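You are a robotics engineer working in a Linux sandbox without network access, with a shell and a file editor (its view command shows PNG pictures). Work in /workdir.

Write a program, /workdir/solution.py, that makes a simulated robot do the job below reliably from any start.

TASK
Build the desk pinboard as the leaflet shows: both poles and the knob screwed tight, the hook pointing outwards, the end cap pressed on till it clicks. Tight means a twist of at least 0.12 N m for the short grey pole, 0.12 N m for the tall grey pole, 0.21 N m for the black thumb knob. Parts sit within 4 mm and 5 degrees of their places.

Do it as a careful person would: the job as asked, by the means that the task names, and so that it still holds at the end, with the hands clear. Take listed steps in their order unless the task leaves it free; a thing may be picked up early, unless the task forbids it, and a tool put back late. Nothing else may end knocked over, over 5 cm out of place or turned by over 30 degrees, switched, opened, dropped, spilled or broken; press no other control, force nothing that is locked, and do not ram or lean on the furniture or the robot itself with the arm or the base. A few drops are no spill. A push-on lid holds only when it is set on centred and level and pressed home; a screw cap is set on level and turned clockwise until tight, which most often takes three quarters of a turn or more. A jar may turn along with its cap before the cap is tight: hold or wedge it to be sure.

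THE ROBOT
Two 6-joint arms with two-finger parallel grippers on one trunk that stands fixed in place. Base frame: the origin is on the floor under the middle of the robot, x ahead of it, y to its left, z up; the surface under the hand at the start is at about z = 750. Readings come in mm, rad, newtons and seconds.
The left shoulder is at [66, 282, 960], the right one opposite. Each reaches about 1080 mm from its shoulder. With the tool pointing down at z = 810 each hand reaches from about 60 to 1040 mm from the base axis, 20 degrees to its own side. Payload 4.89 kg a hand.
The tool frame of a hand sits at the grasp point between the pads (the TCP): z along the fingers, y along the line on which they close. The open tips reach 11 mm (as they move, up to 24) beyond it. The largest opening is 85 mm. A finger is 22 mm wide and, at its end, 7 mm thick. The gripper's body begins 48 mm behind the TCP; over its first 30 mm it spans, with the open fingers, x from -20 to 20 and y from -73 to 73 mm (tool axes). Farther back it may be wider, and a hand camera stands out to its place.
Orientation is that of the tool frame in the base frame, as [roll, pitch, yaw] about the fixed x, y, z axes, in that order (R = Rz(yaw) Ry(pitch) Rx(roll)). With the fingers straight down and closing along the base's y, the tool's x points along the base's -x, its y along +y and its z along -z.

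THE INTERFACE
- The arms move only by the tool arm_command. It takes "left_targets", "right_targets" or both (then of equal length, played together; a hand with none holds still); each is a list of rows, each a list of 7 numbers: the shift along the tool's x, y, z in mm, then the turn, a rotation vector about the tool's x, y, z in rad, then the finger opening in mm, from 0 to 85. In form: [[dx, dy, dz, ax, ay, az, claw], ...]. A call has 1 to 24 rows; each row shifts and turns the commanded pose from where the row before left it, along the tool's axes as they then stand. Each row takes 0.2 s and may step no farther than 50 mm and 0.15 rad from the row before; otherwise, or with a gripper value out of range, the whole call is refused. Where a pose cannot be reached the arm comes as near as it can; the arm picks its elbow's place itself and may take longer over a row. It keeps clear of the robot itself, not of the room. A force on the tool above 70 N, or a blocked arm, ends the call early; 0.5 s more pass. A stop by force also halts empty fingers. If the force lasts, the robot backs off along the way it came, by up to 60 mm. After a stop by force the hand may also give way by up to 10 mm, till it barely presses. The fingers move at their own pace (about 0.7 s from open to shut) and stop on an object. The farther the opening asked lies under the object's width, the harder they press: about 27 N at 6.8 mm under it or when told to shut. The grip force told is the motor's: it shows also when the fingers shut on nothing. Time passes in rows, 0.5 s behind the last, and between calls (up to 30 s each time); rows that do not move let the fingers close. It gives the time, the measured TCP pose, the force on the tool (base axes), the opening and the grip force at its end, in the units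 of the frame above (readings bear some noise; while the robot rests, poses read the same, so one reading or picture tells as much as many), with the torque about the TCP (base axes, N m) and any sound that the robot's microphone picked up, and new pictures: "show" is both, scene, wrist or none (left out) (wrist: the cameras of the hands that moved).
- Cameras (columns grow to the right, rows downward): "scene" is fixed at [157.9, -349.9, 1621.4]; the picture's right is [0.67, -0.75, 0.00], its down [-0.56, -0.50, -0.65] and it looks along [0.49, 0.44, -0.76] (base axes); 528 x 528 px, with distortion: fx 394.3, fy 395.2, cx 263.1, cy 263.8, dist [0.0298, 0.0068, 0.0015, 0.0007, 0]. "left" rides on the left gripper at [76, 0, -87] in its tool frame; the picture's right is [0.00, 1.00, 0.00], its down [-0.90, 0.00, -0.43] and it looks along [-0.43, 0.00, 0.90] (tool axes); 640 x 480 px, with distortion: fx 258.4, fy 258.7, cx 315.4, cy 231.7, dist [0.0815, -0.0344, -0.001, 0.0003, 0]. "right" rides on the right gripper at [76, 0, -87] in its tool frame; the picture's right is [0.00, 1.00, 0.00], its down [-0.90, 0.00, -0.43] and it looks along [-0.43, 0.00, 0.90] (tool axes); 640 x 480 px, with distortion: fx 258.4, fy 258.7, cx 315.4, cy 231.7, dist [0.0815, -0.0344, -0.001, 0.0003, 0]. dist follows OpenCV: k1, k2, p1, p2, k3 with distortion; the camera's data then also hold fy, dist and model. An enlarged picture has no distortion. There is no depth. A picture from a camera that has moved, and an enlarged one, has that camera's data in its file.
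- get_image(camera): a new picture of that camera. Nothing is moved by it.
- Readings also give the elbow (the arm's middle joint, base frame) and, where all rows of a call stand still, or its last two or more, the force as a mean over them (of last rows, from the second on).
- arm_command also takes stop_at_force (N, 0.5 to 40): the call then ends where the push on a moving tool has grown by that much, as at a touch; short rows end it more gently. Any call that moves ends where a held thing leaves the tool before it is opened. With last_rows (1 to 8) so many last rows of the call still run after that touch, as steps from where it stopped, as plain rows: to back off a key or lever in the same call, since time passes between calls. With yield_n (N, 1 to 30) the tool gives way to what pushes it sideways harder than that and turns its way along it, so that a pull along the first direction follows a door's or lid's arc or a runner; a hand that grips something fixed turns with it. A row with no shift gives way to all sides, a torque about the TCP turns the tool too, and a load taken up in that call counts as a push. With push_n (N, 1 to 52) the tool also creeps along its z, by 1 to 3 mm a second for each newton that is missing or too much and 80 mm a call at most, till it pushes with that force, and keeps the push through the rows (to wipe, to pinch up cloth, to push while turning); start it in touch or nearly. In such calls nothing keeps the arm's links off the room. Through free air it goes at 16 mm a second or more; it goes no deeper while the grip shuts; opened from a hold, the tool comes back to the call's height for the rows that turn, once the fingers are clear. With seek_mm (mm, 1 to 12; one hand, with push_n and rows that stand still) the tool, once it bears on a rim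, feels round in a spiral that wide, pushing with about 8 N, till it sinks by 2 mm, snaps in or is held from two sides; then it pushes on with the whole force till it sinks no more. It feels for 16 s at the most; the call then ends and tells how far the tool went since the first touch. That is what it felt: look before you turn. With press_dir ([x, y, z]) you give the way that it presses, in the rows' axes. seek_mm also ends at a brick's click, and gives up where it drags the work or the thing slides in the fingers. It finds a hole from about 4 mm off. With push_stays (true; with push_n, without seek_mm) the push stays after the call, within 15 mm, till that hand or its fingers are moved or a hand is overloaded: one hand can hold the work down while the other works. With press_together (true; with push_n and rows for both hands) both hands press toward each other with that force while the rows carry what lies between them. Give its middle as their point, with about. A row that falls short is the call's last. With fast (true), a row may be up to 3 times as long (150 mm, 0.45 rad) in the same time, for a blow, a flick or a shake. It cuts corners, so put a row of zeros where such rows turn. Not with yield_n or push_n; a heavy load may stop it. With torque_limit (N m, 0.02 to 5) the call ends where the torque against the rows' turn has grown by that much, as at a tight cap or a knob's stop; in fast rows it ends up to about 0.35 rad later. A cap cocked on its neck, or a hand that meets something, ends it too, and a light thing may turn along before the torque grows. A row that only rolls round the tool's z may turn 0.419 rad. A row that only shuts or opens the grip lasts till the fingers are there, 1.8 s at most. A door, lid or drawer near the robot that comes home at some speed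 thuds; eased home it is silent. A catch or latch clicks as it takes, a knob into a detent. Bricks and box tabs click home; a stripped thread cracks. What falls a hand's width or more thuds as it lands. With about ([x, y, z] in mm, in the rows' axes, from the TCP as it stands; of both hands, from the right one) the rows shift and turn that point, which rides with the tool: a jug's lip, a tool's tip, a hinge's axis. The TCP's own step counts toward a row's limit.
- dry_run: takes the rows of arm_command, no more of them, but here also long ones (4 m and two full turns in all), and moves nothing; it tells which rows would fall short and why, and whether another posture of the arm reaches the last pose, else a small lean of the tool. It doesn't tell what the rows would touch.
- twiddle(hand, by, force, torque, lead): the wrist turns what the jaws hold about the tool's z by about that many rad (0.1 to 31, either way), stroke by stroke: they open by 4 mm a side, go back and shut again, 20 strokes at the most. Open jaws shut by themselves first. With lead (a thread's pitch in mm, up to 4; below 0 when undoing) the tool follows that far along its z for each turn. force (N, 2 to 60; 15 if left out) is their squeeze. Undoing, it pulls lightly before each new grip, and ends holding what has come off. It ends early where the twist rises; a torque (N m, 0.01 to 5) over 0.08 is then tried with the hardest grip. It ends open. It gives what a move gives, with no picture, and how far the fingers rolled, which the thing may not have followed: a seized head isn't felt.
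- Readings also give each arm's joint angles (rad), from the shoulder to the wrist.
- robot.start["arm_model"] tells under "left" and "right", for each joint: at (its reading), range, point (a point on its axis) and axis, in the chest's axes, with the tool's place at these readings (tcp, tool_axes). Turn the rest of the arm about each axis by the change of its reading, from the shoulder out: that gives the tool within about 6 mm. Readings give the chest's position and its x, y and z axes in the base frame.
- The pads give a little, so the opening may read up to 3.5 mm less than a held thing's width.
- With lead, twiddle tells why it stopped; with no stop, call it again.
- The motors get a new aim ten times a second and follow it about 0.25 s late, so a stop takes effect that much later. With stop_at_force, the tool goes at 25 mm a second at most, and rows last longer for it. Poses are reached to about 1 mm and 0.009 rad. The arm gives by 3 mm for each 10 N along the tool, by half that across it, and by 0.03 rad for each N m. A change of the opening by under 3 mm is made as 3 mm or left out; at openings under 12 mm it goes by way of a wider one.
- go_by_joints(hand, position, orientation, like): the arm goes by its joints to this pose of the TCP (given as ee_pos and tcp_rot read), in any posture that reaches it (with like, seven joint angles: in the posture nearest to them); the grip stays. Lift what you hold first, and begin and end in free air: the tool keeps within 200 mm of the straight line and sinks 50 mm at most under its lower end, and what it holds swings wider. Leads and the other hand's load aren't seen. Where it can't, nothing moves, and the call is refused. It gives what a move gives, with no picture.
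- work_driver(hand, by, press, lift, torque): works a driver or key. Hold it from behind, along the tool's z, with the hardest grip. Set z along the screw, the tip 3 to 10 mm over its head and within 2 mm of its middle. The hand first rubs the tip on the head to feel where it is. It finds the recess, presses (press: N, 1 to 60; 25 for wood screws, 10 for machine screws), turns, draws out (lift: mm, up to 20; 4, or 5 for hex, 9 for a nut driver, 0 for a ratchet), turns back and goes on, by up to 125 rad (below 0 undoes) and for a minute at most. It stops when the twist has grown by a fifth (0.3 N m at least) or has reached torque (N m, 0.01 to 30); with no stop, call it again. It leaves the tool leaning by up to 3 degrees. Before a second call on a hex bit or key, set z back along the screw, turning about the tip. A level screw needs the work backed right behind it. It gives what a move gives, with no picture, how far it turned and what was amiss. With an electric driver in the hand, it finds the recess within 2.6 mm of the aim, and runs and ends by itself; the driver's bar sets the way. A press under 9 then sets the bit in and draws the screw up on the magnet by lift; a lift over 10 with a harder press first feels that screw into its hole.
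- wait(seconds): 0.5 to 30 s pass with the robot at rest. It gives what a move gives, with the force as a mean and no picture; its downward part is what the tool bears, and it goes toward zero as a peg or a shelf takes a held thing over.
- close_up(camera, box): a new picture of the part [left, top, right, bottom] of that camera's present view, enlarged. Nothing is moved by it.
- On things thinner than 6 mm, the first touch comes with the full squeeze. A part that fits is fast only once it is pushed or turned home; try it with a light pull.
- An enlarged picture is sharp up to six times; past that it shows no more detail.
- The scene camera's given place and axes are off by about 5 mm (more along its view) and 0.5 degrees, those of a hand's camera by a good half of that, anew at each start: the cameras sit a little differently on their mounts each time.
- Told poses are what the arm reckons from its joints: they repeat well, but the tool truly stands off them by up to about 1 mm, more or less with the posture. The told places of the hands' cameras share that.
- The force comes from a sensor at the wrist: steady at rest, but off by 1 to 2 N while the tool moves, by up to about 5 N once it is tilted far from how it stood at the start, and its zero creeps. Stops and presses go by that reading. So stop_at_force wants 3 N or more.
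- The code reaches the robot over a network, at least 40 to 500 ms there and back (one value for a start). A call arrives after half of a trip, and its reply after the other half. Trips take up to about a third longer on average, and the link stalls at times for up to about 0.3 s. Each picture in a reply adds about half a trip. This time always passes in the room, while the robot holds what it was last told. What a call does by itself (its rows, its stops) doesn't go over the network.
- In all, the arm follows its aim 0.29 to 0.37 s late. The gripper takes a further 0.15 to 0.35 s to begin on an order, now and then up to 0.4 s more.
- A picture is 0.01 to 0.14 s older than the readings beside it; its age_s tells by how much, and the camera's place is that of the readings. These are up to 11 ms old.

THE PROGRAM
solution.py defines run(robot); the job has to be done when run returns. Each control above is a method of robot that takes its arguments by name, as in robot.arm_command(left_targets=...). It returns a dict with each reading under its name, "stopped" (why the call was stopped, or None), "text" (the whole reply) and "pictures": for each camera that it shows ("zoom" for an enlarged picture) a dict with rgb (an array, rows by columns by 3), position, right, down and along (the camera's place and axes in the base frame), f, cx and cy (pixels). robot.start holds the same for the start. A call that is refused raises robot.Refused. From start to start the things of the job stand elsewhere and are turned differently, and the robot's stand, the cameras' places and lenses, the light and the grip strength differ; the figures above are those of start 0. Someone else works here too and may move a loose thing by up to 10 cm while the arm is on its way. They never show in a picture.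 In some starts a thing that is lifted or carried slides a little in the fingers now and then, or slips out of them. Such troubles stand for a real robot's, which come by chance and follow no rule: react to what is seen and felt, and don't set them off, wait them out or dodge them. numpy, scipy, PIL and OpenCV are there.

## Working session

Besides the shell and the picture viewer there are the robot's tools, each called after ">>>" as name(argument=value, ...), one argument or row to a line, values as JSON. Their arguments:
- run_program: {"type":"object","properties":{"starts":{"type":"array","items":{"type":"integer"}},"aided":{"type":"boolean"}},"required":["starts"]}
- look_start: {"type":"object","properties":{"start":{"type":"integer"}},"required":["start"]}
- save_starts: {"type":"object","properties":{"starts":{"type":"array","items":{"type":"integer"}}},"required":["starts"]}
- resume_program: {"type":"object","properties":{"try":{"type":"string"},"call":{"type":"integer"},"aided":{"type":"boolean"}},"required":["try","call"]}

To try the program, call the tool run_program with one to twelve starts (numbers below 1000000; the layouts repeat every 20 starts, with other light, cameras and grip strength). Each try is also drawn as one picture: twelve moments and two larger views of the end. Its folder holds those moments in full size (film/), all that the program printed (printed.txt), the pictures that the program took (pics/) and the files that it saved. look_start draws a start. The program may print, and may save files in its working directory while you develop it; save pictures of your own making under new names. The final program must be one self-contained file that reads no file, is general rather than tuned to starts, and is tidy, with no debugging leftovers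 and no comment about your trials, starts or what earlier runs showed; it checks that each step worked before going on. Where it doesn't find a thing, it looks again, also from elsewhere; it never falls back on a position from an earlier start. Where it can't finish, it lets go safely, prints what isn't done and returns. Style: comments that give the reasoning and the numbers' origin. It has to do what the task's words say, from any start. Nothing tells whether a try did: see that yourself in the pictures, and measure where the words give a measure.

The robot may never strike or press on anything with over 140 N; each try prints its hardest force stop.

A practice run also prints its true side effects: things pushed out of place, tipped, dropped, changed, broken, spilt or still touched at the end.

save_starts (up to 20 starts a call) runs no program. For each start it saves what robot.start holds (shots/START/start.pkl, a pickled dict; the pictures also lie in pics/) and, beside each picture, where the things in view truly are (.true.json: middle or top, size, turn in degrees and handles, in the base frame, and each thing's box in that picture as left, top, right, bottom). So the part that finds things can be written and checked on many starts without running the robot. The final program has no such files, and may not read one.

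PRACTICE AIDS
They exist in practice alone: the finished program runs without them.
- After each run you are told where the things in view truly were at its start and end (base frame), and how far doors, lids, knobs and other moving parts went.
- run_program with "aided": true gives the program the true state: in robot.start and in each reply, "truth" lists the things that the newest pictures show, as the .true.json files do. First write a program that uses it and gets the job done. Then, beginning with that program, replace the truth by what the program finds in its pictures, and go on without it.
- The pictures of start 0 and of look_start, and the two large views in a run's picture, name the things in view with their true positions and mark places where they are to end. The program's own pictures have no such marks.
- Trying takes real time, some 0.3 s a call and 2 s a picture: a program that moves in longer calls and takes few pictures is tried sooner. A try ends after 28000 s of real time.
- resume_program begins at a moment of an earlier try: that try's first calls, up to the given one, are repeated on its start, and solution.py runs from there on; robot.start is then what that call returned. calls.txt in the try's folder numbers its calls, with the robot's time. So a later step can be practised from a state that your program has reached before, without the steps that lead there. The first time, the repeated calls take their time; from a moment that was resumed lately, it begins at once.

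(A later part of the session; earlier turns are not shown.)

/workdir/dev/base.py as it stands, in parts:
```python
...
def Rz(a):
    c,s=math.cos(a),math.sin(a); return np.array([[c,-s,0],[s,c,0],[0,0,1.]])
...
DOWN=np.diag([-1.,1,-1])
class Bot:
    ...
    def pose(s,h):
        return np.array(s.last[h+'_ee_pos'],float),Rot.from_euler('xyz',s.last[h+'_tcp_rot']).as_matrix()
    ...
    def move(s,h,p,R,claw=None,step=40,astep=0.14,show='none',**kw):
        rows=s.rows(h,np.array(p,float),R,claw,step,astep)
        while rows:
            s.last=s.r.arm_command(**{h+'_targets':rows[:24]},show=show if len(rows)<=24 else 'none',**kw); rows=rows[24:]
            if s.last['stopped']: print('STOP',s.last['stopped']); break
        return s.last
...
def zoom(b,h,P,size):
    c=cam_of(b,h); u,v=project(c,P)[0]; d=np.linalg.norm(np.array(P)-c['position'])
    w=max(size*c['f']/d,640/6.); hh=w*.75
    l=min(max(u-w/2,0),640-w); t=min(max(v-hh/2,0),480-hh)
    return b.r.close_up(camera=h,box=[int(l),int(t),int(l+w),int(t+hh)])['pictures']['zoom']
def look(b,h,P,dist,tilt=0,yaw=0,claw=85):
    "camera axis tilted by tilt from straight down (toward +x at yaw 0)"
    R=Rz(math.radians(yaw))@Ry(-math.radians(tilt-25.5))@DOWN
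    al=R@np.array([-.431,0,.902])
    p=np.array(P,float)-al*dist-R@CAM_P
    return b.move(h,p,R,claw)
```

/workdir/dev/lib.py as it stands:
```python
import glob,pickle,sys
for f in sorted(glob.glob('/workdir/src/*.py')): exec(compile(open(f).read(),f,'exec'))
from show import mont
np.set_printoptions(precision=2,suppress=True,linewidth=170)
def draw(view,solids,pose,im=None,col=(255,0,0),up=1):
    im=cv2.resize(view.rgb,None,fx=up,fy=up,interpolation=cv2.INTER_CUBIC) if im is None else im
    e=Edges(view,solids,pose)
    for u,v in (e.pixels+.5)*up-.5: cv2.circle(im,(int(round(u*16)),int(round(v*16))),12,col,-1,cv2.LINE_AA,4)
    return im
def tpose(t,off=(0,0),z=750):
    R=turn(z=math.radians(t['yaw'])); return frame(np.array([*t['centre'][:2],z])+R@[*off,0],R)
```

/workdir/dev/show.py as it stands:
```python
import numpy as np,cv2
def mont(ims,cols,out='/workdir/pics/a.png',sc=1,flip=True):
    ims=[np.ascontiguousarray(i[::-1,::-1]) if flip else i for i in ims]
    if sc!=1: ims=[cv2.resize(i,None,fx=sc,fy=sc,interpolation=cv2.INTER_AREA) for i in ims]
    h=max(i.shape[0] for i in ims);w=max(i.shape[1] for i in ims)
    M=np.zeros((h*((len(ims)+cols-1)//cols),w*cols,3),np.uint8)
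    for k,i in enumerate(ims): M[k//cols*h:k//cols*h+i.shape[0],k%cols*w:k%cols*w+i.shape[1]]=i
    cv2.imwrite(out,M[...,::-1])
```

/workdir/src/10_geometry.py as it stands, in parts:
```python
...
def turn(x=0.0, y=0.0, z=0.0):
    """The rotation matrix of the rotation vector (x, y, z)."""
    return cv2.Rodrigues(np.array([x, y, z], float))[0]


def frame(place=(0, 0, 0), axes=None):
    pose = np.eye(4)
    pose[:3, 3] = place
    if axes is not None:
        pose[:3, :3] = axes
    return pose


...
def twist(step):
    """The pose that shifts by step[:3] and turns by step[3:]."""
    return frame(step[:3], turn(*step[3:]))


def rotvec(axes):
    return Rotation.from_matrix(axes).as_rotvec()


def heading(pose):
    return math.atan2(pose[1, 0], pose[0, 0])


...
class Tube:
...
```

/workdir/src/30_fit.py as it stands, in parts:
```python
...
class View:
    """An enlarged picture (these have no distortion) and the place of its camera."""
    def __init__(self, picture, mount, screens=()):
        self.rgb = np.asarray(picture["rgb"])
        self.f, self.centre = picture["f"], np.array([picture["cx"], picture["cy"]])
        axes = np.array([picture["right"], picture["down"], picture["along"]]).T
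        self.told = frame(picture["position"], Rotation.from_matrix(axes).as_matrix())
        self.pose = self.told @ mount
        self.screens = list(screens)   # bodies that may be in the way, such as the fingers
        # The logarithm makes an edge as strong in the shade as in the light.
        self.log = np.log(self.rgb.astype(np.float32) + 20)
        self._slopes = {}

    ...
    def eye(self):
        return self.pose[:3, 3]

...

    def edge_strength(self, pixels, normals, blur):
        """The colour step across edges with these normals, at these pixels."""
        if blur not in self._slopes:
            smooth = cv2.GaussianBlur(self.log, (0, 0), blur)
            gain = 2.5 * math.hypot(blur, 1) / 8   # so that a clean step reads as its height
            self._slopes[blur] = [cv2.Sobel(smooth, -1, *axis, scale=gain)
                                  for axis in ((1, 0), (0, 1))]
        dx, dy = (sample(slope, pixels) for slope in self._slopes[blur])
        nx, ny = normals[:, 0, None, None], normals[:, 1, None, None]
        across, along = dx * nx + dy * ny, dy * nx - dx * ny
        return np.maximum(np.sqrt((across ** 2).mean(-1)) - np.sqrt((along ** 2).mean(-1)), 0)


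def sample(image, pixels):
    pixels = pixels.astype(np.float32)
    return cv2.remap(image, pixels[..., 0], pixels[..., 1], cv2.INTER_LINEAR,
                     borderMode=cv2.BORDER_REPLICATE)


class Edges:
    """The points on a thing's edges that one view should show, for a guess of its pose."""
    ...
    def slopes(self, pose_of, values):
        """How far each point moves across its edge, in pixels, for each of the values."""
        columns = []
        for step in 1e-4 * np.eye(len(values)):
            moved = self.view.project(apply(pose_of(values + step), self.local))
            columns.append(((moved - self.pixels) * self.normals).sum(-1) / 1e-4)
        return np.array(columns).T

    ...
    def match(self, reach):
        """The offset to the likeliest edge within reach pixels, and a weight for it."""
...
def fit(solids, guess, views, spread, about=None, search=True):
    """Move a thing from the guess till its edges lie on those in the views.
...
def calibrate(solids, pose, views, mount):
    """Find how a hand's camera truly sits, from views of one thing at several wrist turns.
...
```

View /workdir/pics/a.png

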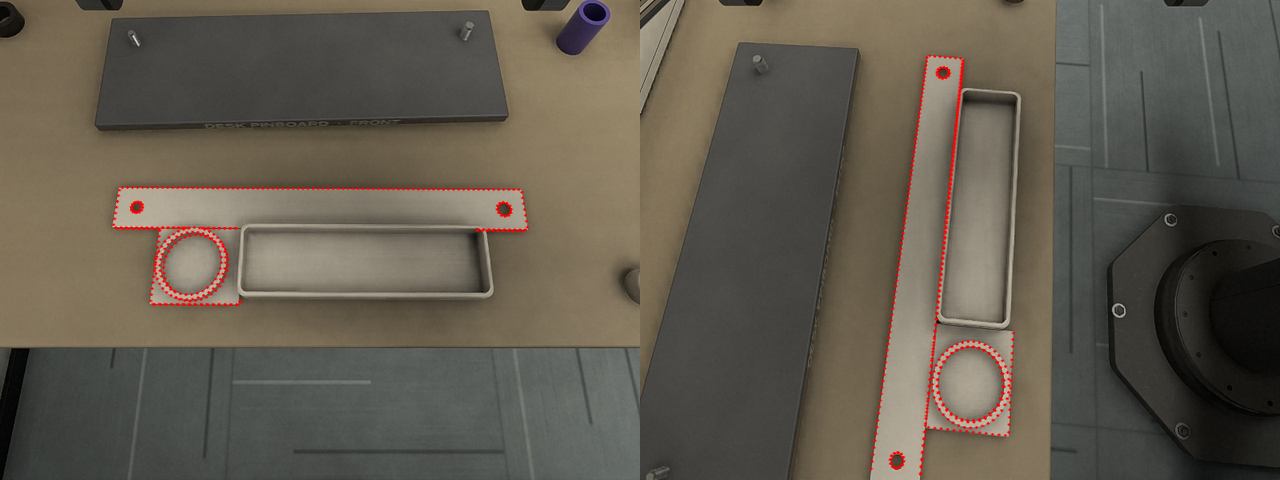

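```bash
cd /workdir; cat dev/base.py > solution.py; cat >> solution.py <<'E'
import pickle
def run(robot):
    b=Bot(robot)
    T={t['name']:t for t in robot.start['truth']}
    D={'cal':{'left':[],'right':[]},'parts':{},'fingers':[]}
    C={n:np.array(t['centre']) for n,t in T.items()}
    def shot(h,n,P,size):
        D['parts'].setdefault(n,[]).append((h,zoom(b,h,P,size)))
    def ax(n):
        a=math.radians(T[n]['yaw']); return np.array([math.cos(a),math.sin(a),0])
    b.move('right',[450,-420,1200],DOWN)
    L=C['pen ledge']
    for h in ('left','right'):
        for yaw,dy in ((0,0),(-85,0),(85,0),(0,-100 if h=='right' else 100)):
            b.move(h,[L[0],L[1]+dy,1060],Rz(math.radians(yaw))@DOWN)
            D['cal'][h].append((zoom(b,h,L,480),b.pose(h)))
        if h=='left':
            for tilt in (10,40):
                for d in (-105,105):
                    look(b,h,L+d*ax('pen ledge'),240,tilt); shot(h,'pen ledge',L+d*ax('pen ledge'),140)
            B=C['pinboard base']
            for tilt in (10,50):
                for d in (-125,125):
                    look(b,h,B+d*ax('pinboard base'),240,tilt); shot(h,'pinboard base',B+d*ax('pinboard base'),170)
            b.move(h,[550,300,1050],DOWN)
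            for n,sz in (('small maple shelf',170),('headset hook',110)):
                for tilt in (10,45):
                    look(b,h,C[n],260,tilt); shot(h,n,C[n],sz)
            n='teal pen cup'
            for tilt in (25,45):
                b.move(h,[C[n][0]-(0 if tilt==25 else 160),400,1000],DOWN); shot(h,n,C[n],110)
            n='pink felt panel'
            for x,z in ((800,1050),(620,980)):
                b.move(h,[x,C[n][1],z],DOWN)
                for d in (-135,135): shot(h,n,C[n]+d*ax(n),200)
        else:
            for n in ('cream end cap','black thumb knob','purple spacer'):
                b.move(h,[500,-250,1080],DOWN)
                for tilt in (10,45):
                    look(b,h,C[n],330 if tilt==10 else 220,tilt); shot(h,n,C[n],70)
            b.move(h,[500,-320,1080],DOWN)
            P=C['pole block']
            for x,z in ((P[0]+60,1080),(P[0]-120,1000),(P[0]-160,900)):
                b.move(h,[x,P[1],z],DOWN)
                shot(h,'pole block',P,170); shot(h,'short grey pole',C['short grey pole']+[0,0,50],70); shot(h,'tall grey pole',C['tall grey pole']+[0,0,70],70)
            b.move(h,[500,-320,1080],DOWN)
            b.move(h,[620,-150,1050],DOWN)
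            shot(h,'pinboard leaflet',[830,-150,850],700)
            for w in (85,50,30,16):
                b.move(h,[620,-150,1050],DOWN,claw=w)
                D['fingers'].append((b.last['right_gripper_width'],b.pose(h),robot.close_up(camera=h,box=[100,150,540,480])['pictures']['zoom']))
        b.move(h,[450,420 if h=='left' else -420,1200],DOWN)
    D['truth']=T
    pickle.dump(D,open('data.pkl','wb'))
E
```

```text
(no output)
```

>>> run_program(
  starts=[9],
  aided=true,
)

```text
start 9: the program ran to its end; ended at 161 s after 93 calls; force stops 0; side effects: none; picture: runs/007_start9/film.png
truly, at the start (base frame, mm): pinboard base middle [659.0, 45.0, 765.0], turned -89.0 degrees; pen ledge middle [517.0, 31.0, 760.0], turned -90.0 degrees; pink felt panel middle [817.0, 330.0, 816.0], turned -99.0 degrees; headset hook middle [713.0, 322.0, 761.0], turned -106.0 degrees; purple spacer middle [688.0, -183.0, 772.0], turned 112.0 degrees; small maple shelf middle [556.0, 386.0, 761.0], turned 83.0 degrees; teal pen cup middle [628.0, 499.0, 781.0], turned 46.0 degrees; short grey pole middle [701.0, -290.0, 828.0], turned -93.0 degrees; tall grey pole middle [698.0, -354.0, 857.0], turned -93.0 degrees; cream end cap middle [488.0, -193.0, 760.0], turned 104.0 degrees; black thumb knob middle [501.0, -397.0, 760.0], turned 160.0 degrees; pole block middle [700.0, -322.0, 768.0], turned -93.0 degrees; yellow card pack middle [700.0, -485.0, 760.0], turned -6.0 degrees; pinboard leaflet middle [843.0, -152.0, 895.0], turned -91.0 degrees; board wiper middle [560.0, -485.0, 760.0], turned 4.0 degrees; panel rest middle [817.0, 330.0, 764.0], turned -99.0 degrees
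truly, at the end (base frame, mm): pinboard base middle [659.0, 45.0, 765.0], turned -89.0 degrees; pen ledge middle [517.0, 31.0, 760.0], turned -90.0 degrees; pink felt panel middle [817.0, 330.0, 816.0], turned -99.0 degrees; headset hook middle [713.0, 322.0, 761.0], turned -106.0 degrees; purple spacer middle [688.0, -183.0, 772.0], turned 112.0 degrees; small maple shelf middle [556.0, 386.0, 761.0], turned 83.0 degrees; teal pen cup middle [628.0, 499.0, 781.0], turned 46.0 degrees; short grey pole middle [701.0, -290.0, 828.0], turned -93.0 degrees; tall grey pole middle [698.0, -354.0, 857.0], turned -93.0 degrees; cream end cap middle [488.0, -193.0, 760.0], turned 104.0 degrees; black thumb knob middle [501.0, -397.0, 760.0], turned 160.0 degrees
truly, parts that move: brown kit box lid flap turns from 90 (shut) to 0 (open) degrees: 0 at the start, 0 to 0 on the way, 0 at the end; brown kit box left lid wing turns from 90 (shut) to 0 (open) degrees: 0 at the start, 0 to 0 on the way, 0 at the end
```

```bash
cd /workdir/dev; cat > dims.py <<'E'
from lib import *
D=pickle.load(open('../runs/007_start9/data.pkl','rb')); T=D['truth']
def dims(make,par,pose,views,name,zfree=False,show=None,tilt=0):
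    keys=list(par); x=np.array([par[k] for k in keys],float); x0=x.copy()
    S=lambda x: make(**dict(zip(keys,x)))
    poses=[]
    r=fit(S(x),pose,views,(3,3,0,tilt,tilt,.03)); pose=r.pose
    for it,reach in enumerate((2,1.5,1,1,.6,.6,.4,.4,.4)):
        J=[];b=[];W=[]
        for v in views:
            e=Edges(v,S(x),pose,4)
            if len(e)<3: continue
            rp=max(reach*e.scale,2.5); off,w=e.match(rp); w=w/(1+(2*off/rp)**2)
            cols=[]
            for k in range(len(x)):
                for d in (1e-4,-1e-4,1e-6,-1e-6):
                    y=x.copy(); y[k]+=d; e2=Edges(v,S(y),pose,4)
                    if len(e2)==len(e) and np.abs(e2.pixels-e.pixels).max()<.1: cols.append(((e2.pixels-e.pixels)*e.normals).sum(1)/d); break
                else: cols.append(np.zeros(len(e)))
            cols+=list(e.slopes(lambda s: pose@twist(s),np.zeros(6)).T)
            J.append(np.array(cols).T);b.append(off);W.append(w)
        J=np.vstack(J);b=np.concatenate(b);W=np.concatenate(W)
        pr=np.r_[np.full(len(x),1/9),.01,.01,1 if zfree else 1e6,1e4 if tilt else 1e9,1e4 if tilt else 1e9,100]
        d=np.linalg.solve(J.T@(J*W[:,None])+np.diag(pr),J.T@(W*b)-pr*np.r_[x-x0,np.zeros(6)])
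        x+=d[:len(x)]; pose=pose@twist(d[len(x):])
    print(name,{k:round(float(v),2) for k,v in zip(keys,x)},'pose',pose[:3,3],round(math.degrees(heading(pose)),2),'support',round(fit(S(x),pose,views,(.1,.1,0,0,0,0),search=False).support,2))
    if show is not None: show+=[draw(v,S(x),pose) for v in views]
    return S(x),pose
def ledge(hl=150,hw=15,t=4,r1=4,r2=5,px0=-116,py=-67,rx=-89,ry=-41,ro=24,ri=21,rh=14,tx0=-57,tx1=108,ty0=-64,ty1=-16,th=20,edges=True):
    return [Box((-hl,hl),(-hw,hw),(0,t)),Tube(r1,(t-.01,t),at=(-135,0)),Tube(r2,(t-.01,t),at=(135,0)),Box((px0,-55),(py,-hw),(0,t)),Tube(ro,(t,rh),bore=ri,at=(rx,ry)),Box((tx0,tx1),(ty0,ty1),(0,th),edges=edges)]
M={};S=LEDGE;P=tpose(T['pen ledge'],(0,26))
def V(n): return [View(z,M[h]) for h,z in D['parts'][n]]
ims=[]
for it in range(3):
    for h in('left','right'):
        M[h],Q,e=calibrate(S,P,[View(z,np.eye(4)) for z,_ in D['cal'][h]],np.eye(4)); print(h,M[h][:3,3],Q[:3,3],e)
    S,P=dims(ledge,dict(hl=150,hw=15,t=4,r1=4,r2=5,px0=-116,py=-67,rx=-89,ry=-41,ro=24,ri=21,rh=14,tx0=-57,tx1=108,ty0=-64,ty1=-16,th=20),P,V('pen ledge'),'ledge',show=ims if it==2 else None,zfree=True)
    P[2,3]=750; S[-1].edges=False
dims(lambda hl,y0,y1,z0,t,sh,sr,tr:[Box((-hl,hl),(y0,y1),(z0,t)),*[s for x in(-135,135) for s in(Tube(sr,(t,sh-.6),at=(x,0)),Tube(tr,(sh-.01,sh),at=(x,0)))]],dict(hl=160,y0=-74,y1=26,z0=2,t=14,sh=31,sr=3,tr=2.4),tpose(T['pinboard base'],(0,24)),V('pinboard base'),'base',show=ims)
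dims(lambda R,t,r,b,h:[Tube(R,(0,t)),Tube(r,(t,h),bore=b)],dict(R=60,t=8,r=15,b=8.7,h=23),tpose(T['small maple shelf']),V('small maple shelf'),'shelf',show=ims)
dims(lambda r,b,h,w,a0,a1,x0,x1,th:[Tube(r,(0,h),bore=b),Box((-x1,-12),(-w,w),(a0,a1)),Box((-x1,-x0),(-w,w),(a1,th))],dict(r=13.5,b=8.7,h=12,w=6,a0=0,a1=7,x0=54,x1=60,th=22),tpose(T['headset hook'],(23.3,0)),V('headset hook'),'hook',show=ims)
dims(lambda r,b,h,z0:[Tube(r,(z0,h),bore=b)],dict(r=20,b=17,h=61.3,z0=1),tpose(T['teal pen cup']),V('teal pen cup'),'cup',show=ims)
mont(ims,4,sc=.75); ims=[]
dims(lambda r,b,a0,a1,b0,b1,hl,t,f0,f1:[*[Tube(r,z,bore=b,at=(x,0)) for x in(-135,135) for z in((a0,a1),(b0,b1))],Box((-hl,hl),(-t,t),(f0,f1))],dict(r=12.5,b=8.8,a0=0,a1=18,b0=102,b1=120,hl=120,t=6,f0=0,f1=120),tpose(T['pink felt panel'],z=756),V('pink felt panel'),'panel',show=ims,tilt=.03)
dims(lambda r,h:[Tube(r,(0,h))],dict(r=12,h=19),tpose(T['cream end cap']),V('cream end cap'),'cap',show=ims)
dims(lambda r,h,z0,rn:[Tube(r,(z0,h)),Tube(rn,(0,z0))],dict(r=15.7,h=21,z0=7,rn=11),tpose(T['black thumb knob']),V('black thumb knob'),'knob',show=ims)
dims(lambda r,h,b:[Tube(r,(0,h),bore=b)],dict(r=12,h=45,b=8.7),tpose(T['purple spacer']),V('purple spacer'),'spacer',show=ims)
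dims(lambda r,h,c,tr:[Tube(r,(30,c)),Tube(tr,(h-.01,h))],dict(r=8,h=145,c=142,tr=5.5),tpose(T['short grey pole'],z=756),V('short grey pole'),'short',show=ims,tilt=.02)
dims(lambda r,h,c,tr,sh,sr:[Tube(r,(30,c)),Tube(tr,(h-.01,h)),Tube(sr,(h,sh-.6)),Tube(2.4,(sh-.01,sh))],dict(r=8,h=186,c=183,tr=5.5,sh=201.5,sr=3),tpose(T['tall grey pole'],z=756),V('tall grey pole'),'tall',show=ims,tilt=.02)
mont(ims,4,sc=.75,out='../pics/b.png')
E
python3 dims.py
```

```text
left [-2.31  3.04 -0.38] [543.09  30.75 750.  ] 0.37213920385778954
right [ 2.1  -0.95  2.23] [543.23  29.51 750.  ] 0.40152986683760156
ledge {'hl': 150.06, 'hw': 14.89, 't': 3.88, 'r1': 3.88, 'r2': 4.91, 'px0': -115.95, 'py': -67.38, 'rx': -88.03, 'ry': -41.09, 'ro': 24.04, 'ri': 20.88, 'rh': 13.9, 'tx0': -54.71, 'tx1': 109.09, 'ty0': -63.07, 'ty1': -15.5, 'th': 19.57} pose [542.72  32.04 750.31] -90.32 support 0.86
left [-2.92  3.01  0.13] [543.06  31.31 750.  ] 0.2882087313981378
right [ 1.42 -1.81  2.89] [543.06  29.98 750.  ] 0.2746575785416071
ledge {'hl': 149.96, 'hw': 14.86, 't': 3.84, 'r1': 3.88, 'r2': 4.9, 'px0': -115.91, 'py': -67.23, 'rx': -88.03, 'ry': -41.02, 'ro': 23.98, 'ri': 20.84, 'rh': 13.89, 'tx0': -54.79, 'tx1': 109.13, 'ty0': -62.93, 'ty1': -15.46, 'th': 19.59} pose [542.55  31.8  750.27] -90.32 support 0.86
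left [-2.85  2.99  0.35] [543.04  31.31 750.  ] 0.2753027091380982
right [ 1.47 -1.76  3.1 ] [543.04  29.94 750.  ] 0.23803005724058268
ledge {'hl': 149.92, 'hw': 14.85, 't': 3.83, 'r1': 3.88, 'r2': 4.89, 'px0': -115.89, 'py': -67.16, 'rx': -88.04, 'ry': -40.99, 'ro': 23.96, 'ri': 20.82, 'rh': 13.89, 'tx0': -54.82, 'tx1': 109.13, 'ty0': -62.88, 'ty1': -15.44, 'th': 19.57} pose [542.49  31.83 750.26] -90.33 support 0.86
base {'hl': 159.69, 'y0': -72.93, 'y1': 26.45, 'z0': 0.82, 't': 13.52, 'sh': 31.1, 'sr': 2.93, 'tr': 2.36} pose [680.97  47.01 750.  ] -88.51 support 0.86
shelf {'R': 59.98, 't': 8.16, 'r': 15.03, 'b': 8.59, 'h': 23.09} pose [554.93 387.56 750.  ] 83.0 support 0.94
hook {'r': 13.48, 'b': 8.73, 'h': 14.83, 'w': 6.31, 'a0': 0.6, 'a1': 7.11, 'x0': 53.83, 'x1': 59.66, 'th': 21.03} pose [705.69 301.67 750.  ] -106.54 support 0.9
cup {'r': 19.92, 'b': 16.88, 'h': 62.41, 'z0': 2.85} pose [626.85 500.11 750.  ] 46.0 support 0.89
panel {'r': 12.48, 'b': 8.59, 'a0': 0.05, 'a1': 18.19, 'b0': 102.61, 'b1': 120.65, 'hl': 120.03, 't': 5.67, 'f0': -0.43, 'f1': 119.59} pose [817.11 331.11 756.  ] -98.95 support 0.62
cap {'r': 11.85, 'h': 16.74} pose [ 487.8  -193.54  750.  ] 104.0 support 0.86
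knob {'r': 15.67, 'h': 17.91, 'z0': 3.68, 'rn': 14.03} pose [ 501.38 -396.89  750.  ] 160.0 support 0.87
spacer {'r': 11.92, 'h': 45.39, 'b': 8.7} pose [ 687.31 -183.1   750.  ] 112.0 support 0.93
short {'r': 7.94, 'h': 145.21, 'c': 142.08, 'tr': 5.52} pose [ 700.15 -290.89  756.  ] -93.0 support 0.76
tall {'r': 8.08, 'h': 187.57, 'c': 183.18, 'tr': 5.54, 'sh': 201.68, 'sr': 3.05} pose [ 698.7  -354.61  756.  ] -92.91 support 0.69
```

View /workdir/pics/a.png

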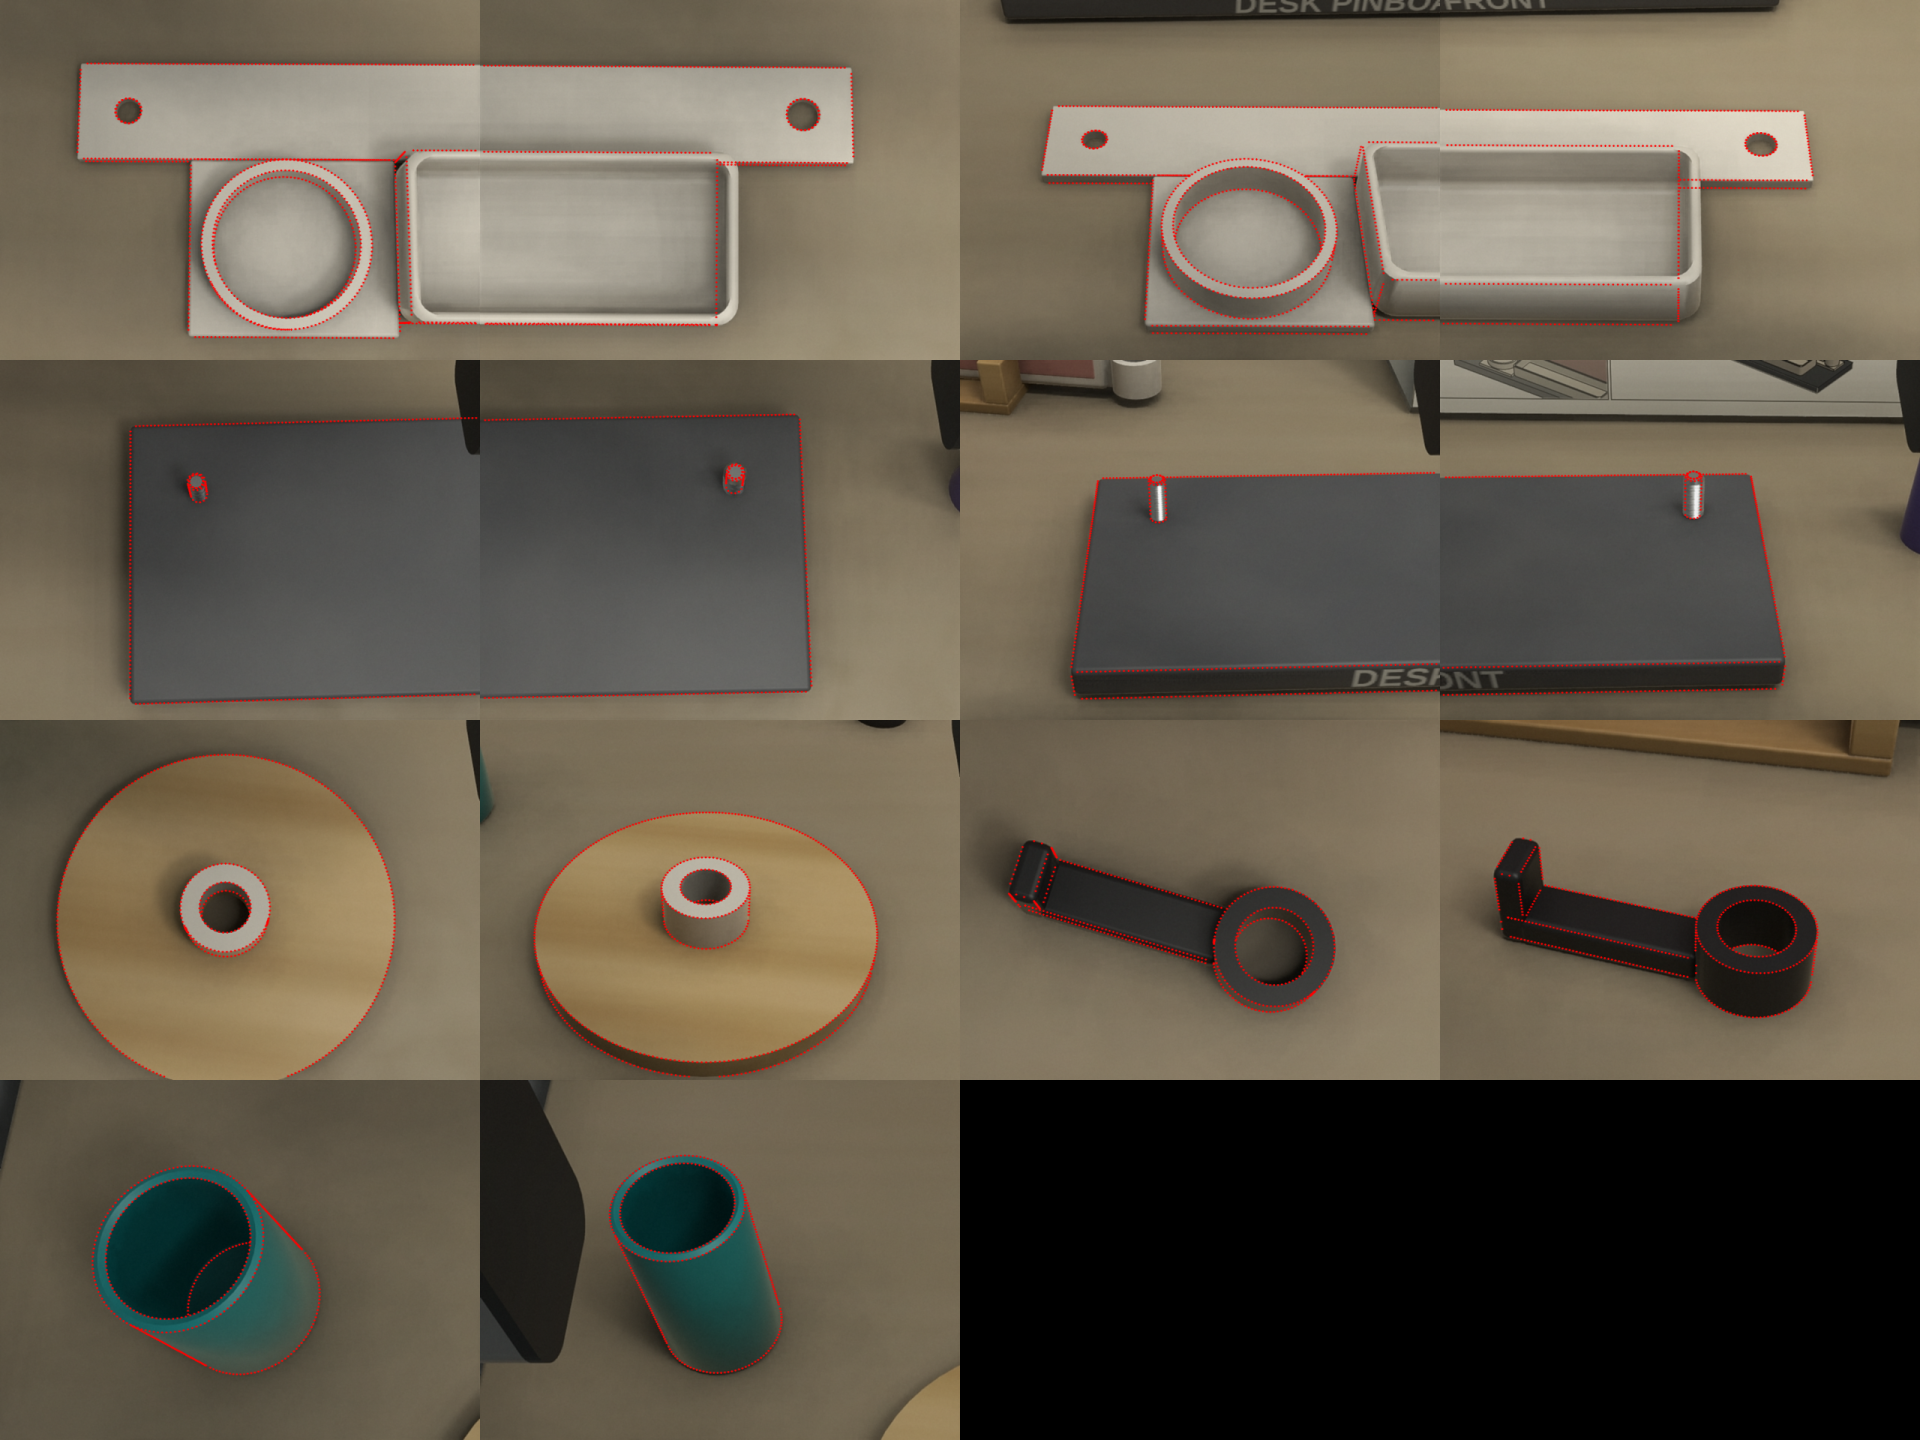

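View /workdir/pics/b.png

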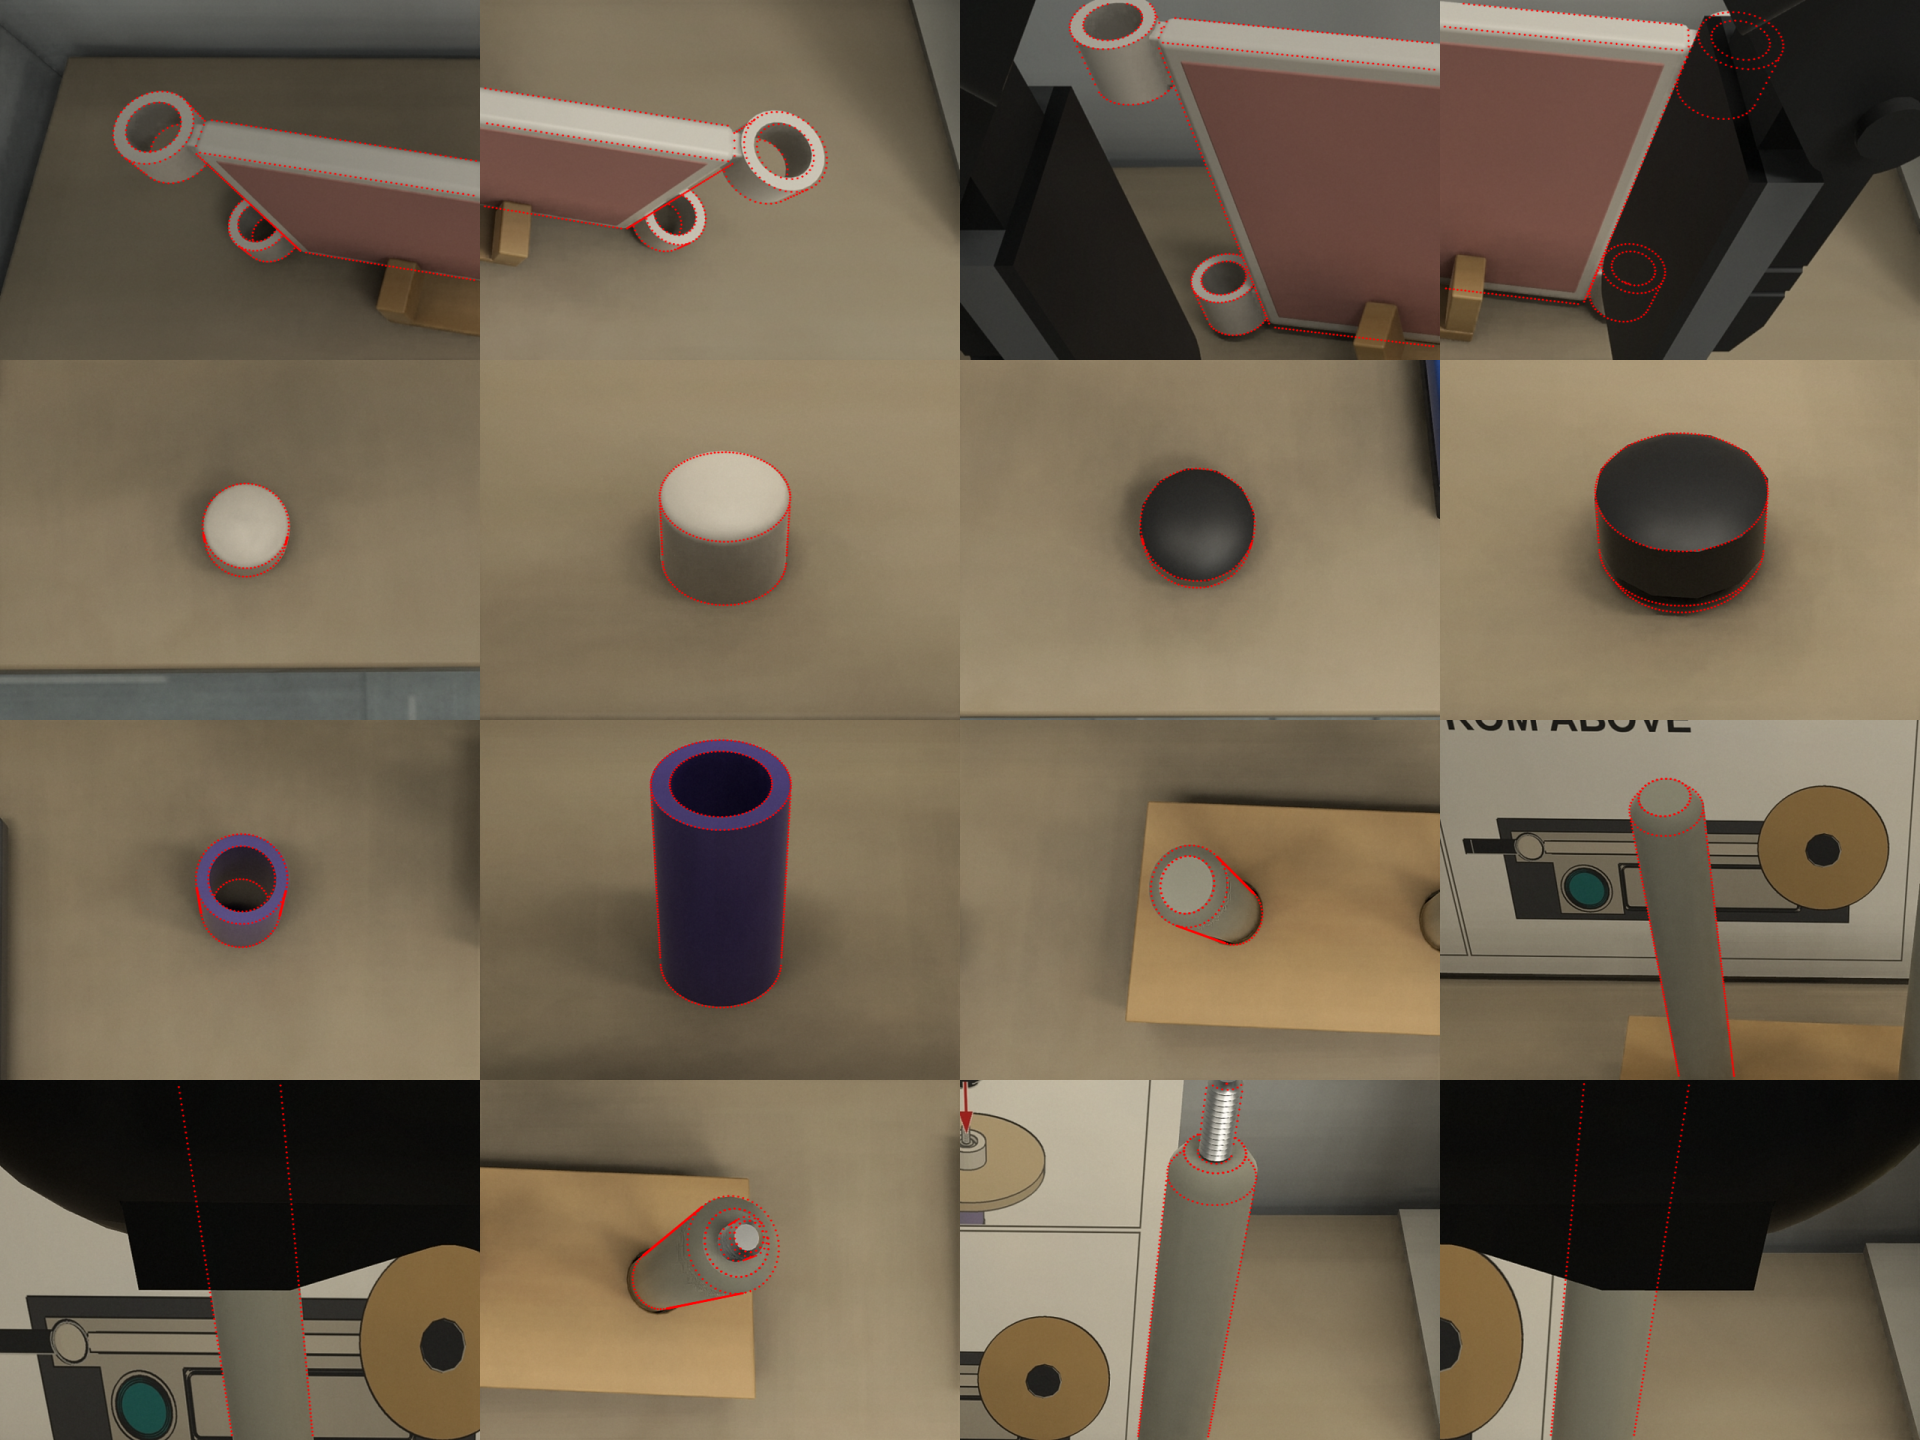

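```bash
cd /workdir; python3 - <<'E'
s=open('src/30_fit.py').read()
s=s.replace("""        # The logarithm makes an edge as strong in the shade as in the light.
        self.log = np.log(self.rgb.astype(np.float32) + 20)
""","")
old=s[s.index("    def edge_strength"):s.index("def sample(")]
new='''    def edge_strength(self, pixels, normals, blur):
        """The colour step across edges with these normals, along one row of pixels each."""
        if blur not in self._slopes:
            smooth = cv2.GaussianBlur(self.rgb.astype(np.float32), (0, 0), blur)
            gain = 2.5 * math.hypot(blur, 1) / 8   # so that a clean step reads as its height
            self._slopes[blur] = [smooth] + [cv2.Sobel(smooth, -1, *axis, scale=gain)
                                             for axis in ((1, 0), (0, 1))]
        level, dx, dy = (sample(image, pixels) for image in self._slopes[blur])
        nx, ny = normals[:, 0, None, None], normals[:, 1, None, None]
        across, along = (np.sqrt((slope ** 2).mean(-1))
                         for slope in (dx * nx + dy * ny, dy * nx - dx * ny))
        # As a share of the brightness there, an edge is as strong in the shade as in the light.
        return np.maximum(across - along, 0) / (level.mean((1, 2))[:, None] + 20)


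'''
s=s.replace(old,new)
open('src/30_fit.py','w').write(s)
E
cat > src/20_parts.py <<'E'

# ======================================================================================
# The kit, as measured in calibrated close-ups. The base's frame is the pinboard's: its
# origin lies on the desk midway between the studs, x runs from the short pole to the tall
# one and y to the back. The other parts have their origin under their holes.
# ======================================================================================

STUD = 135.0   # half the distance between the studs


def stud(x, foot, top):
    """An M6 stud with its chamfered end."""
    return [Tube(3, (foot, top - 0.6), at=(x, 0)), Tube(2.4, (top - 0.01, top), at=(x, 0))]


def pole(length, foot=0.0):
    """A pole of 16 mm, chamfered to 11 mm at its top."""
    return [Tube(8, (foot, length - 3), "grey"), Tube(5.5, (length - 0.01, length))]


BASE = [Box((-159.7, 159.7), (-73, 26.4), (0.5, 13.6), "slate"),
        *stud(-STUD, 14, 31), *stud(STUD, 14, 31)]
LEDGE = [Box((-150, 150), (-14.9, 14.9), (0, 3.9), "cream"),
         Tube(4, (3.99, 4), at=(-STUD, 0)), Tube(5, (3.99, 4), at=(STUD, 0)),
         Box((-116, -55), (-67.2, -14.9), (0, 3.9), "cream"),
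         Tube(24, (4, 14), "cream", bore=21, at=(-88, -41)),
         Box((-54.8, 114.8), (-62.9, -15.3), (0, 19.6), "cream")]
SHORT_POLE = pole(145)
TALL_POLE = pole(187.5) + stud(0, 187.5, 201.5)
PANEL = [Box((-120, 120), (-5.8, 5.8), (0, 119.8), "cream"),
         *(Tube(12.5, zs, "cream", bore=8.7, at=(x, 0))
           for x in (-STUD, STUD) for zs in ((0, 18), (102, 120)))]
SPACER = [Tube(12, (0, 45.2), "purple", bore=8.7)]
HOOK = [Tube(13.5, (0, 15), "black", bore=8.7),
        Box((-59.7, -12), (-6.3, 6.3), (0.5, 7.1), "black"),
        Box((-59.7, -53.8), (-6.3, 6.3), (7.1, 21.1), "black")]
CAP = [Tube(11.9, (0, 16.8), "cream"), Tube(8, (16.8, 19.5), "cream", edges=False)]
SHELF = [Tube(60, (0, 8), "wood", bore=8.7), Tube(15, (8, 23), "cream", bore=8.7)]
KNOB = [Tube(15.7, (6, 18), "black"), Tube(11, (0, 6), "black", edges=False),
        Tube(9, (18, 20.5), "black", edges=False)]
CUP = [Tube(20, (2, 62), "teal", bore=17), Tube(17, (0, 3), "teal", edges=False)]


def tip_reach(opening):
    """How far the finger tips stand beyond the TCP: 24 mm when shut, 11 mm when open.

    The fingers swing on links of 57 mm, which stand straight at an opening of 12 mm.
    """
    return 24.2 - 57 + math.sqrt(57 ** 2 - (opening / 2 - 6) ** 2)


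def gripper(opening):
    """The gripper's solids in the tool's frame: pads, finger links and body."""
    half, tip = opening / 2, tip_reach(opening)
    solids = [Tube(39, (-150, -72)), Box((-20, 20), (-42, 42), (-78, -48))]
    for side in (-1, 1):
        solids += [Box((-11, 11), (side * half, side * (half + 7.5)), (tip - 38, tip)),
                   Box((-11, 11), (side * half, side * (half + 14)), (tip - 38, tip - 18)),
                   Box((-14, 14), (side * half, side * (half + 30)), (tip - 54, tip - 36)),
                   Box((-20, 20), (side * min(half, 0.55 * half + 3), side * (0.45 * half + 54)),
                       (-78, tip - 50))]
    return solids

E
cd dev; cat > t2.py <<'E'
from lib import *
D=pickle.load(open('../runs/007_start9/data.pkl','rb')); T=D['truth']
M,Q,e=calibrate(LEDGE,tpose(T['pen ledge'],(0,26)),[View(z,np.eye(4)) for z,_ in D['cal']['right']],np.eye(4)); print(M[:3,3],e)
ims=[]
for w,(p,R),z in D['fingers']:
    v=View(z,M); ims.append(draw(v,gripper(w-.4),frame(p,R)))
v=View(D['parts']['pinboard leaflet'][0][1],M)
P=tpose(T['pinboard leaflet'])@frame((0,-68,0),turn(x=-.24))
S=[Box((-210,210),(0,3),(0,297))]
r=fit(S,P,[v],(8,8,3,.06,0,.02)); print(r.support,r.pose[:3,3],rotvec(tpose(T['pinboard leaflet'])[:3,:3].T@r.pose[:3,:3]))
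ims.append(draw(v,S,r.pose))
mont(ims,3)
E
python3 t2.py
```

```text
[ 1.38 -1.06  3.13] 0.2687197919101277
0.6672516377732348 [ 777.69 -151.63  750.28] [-0.24  0.01  0.01]
```

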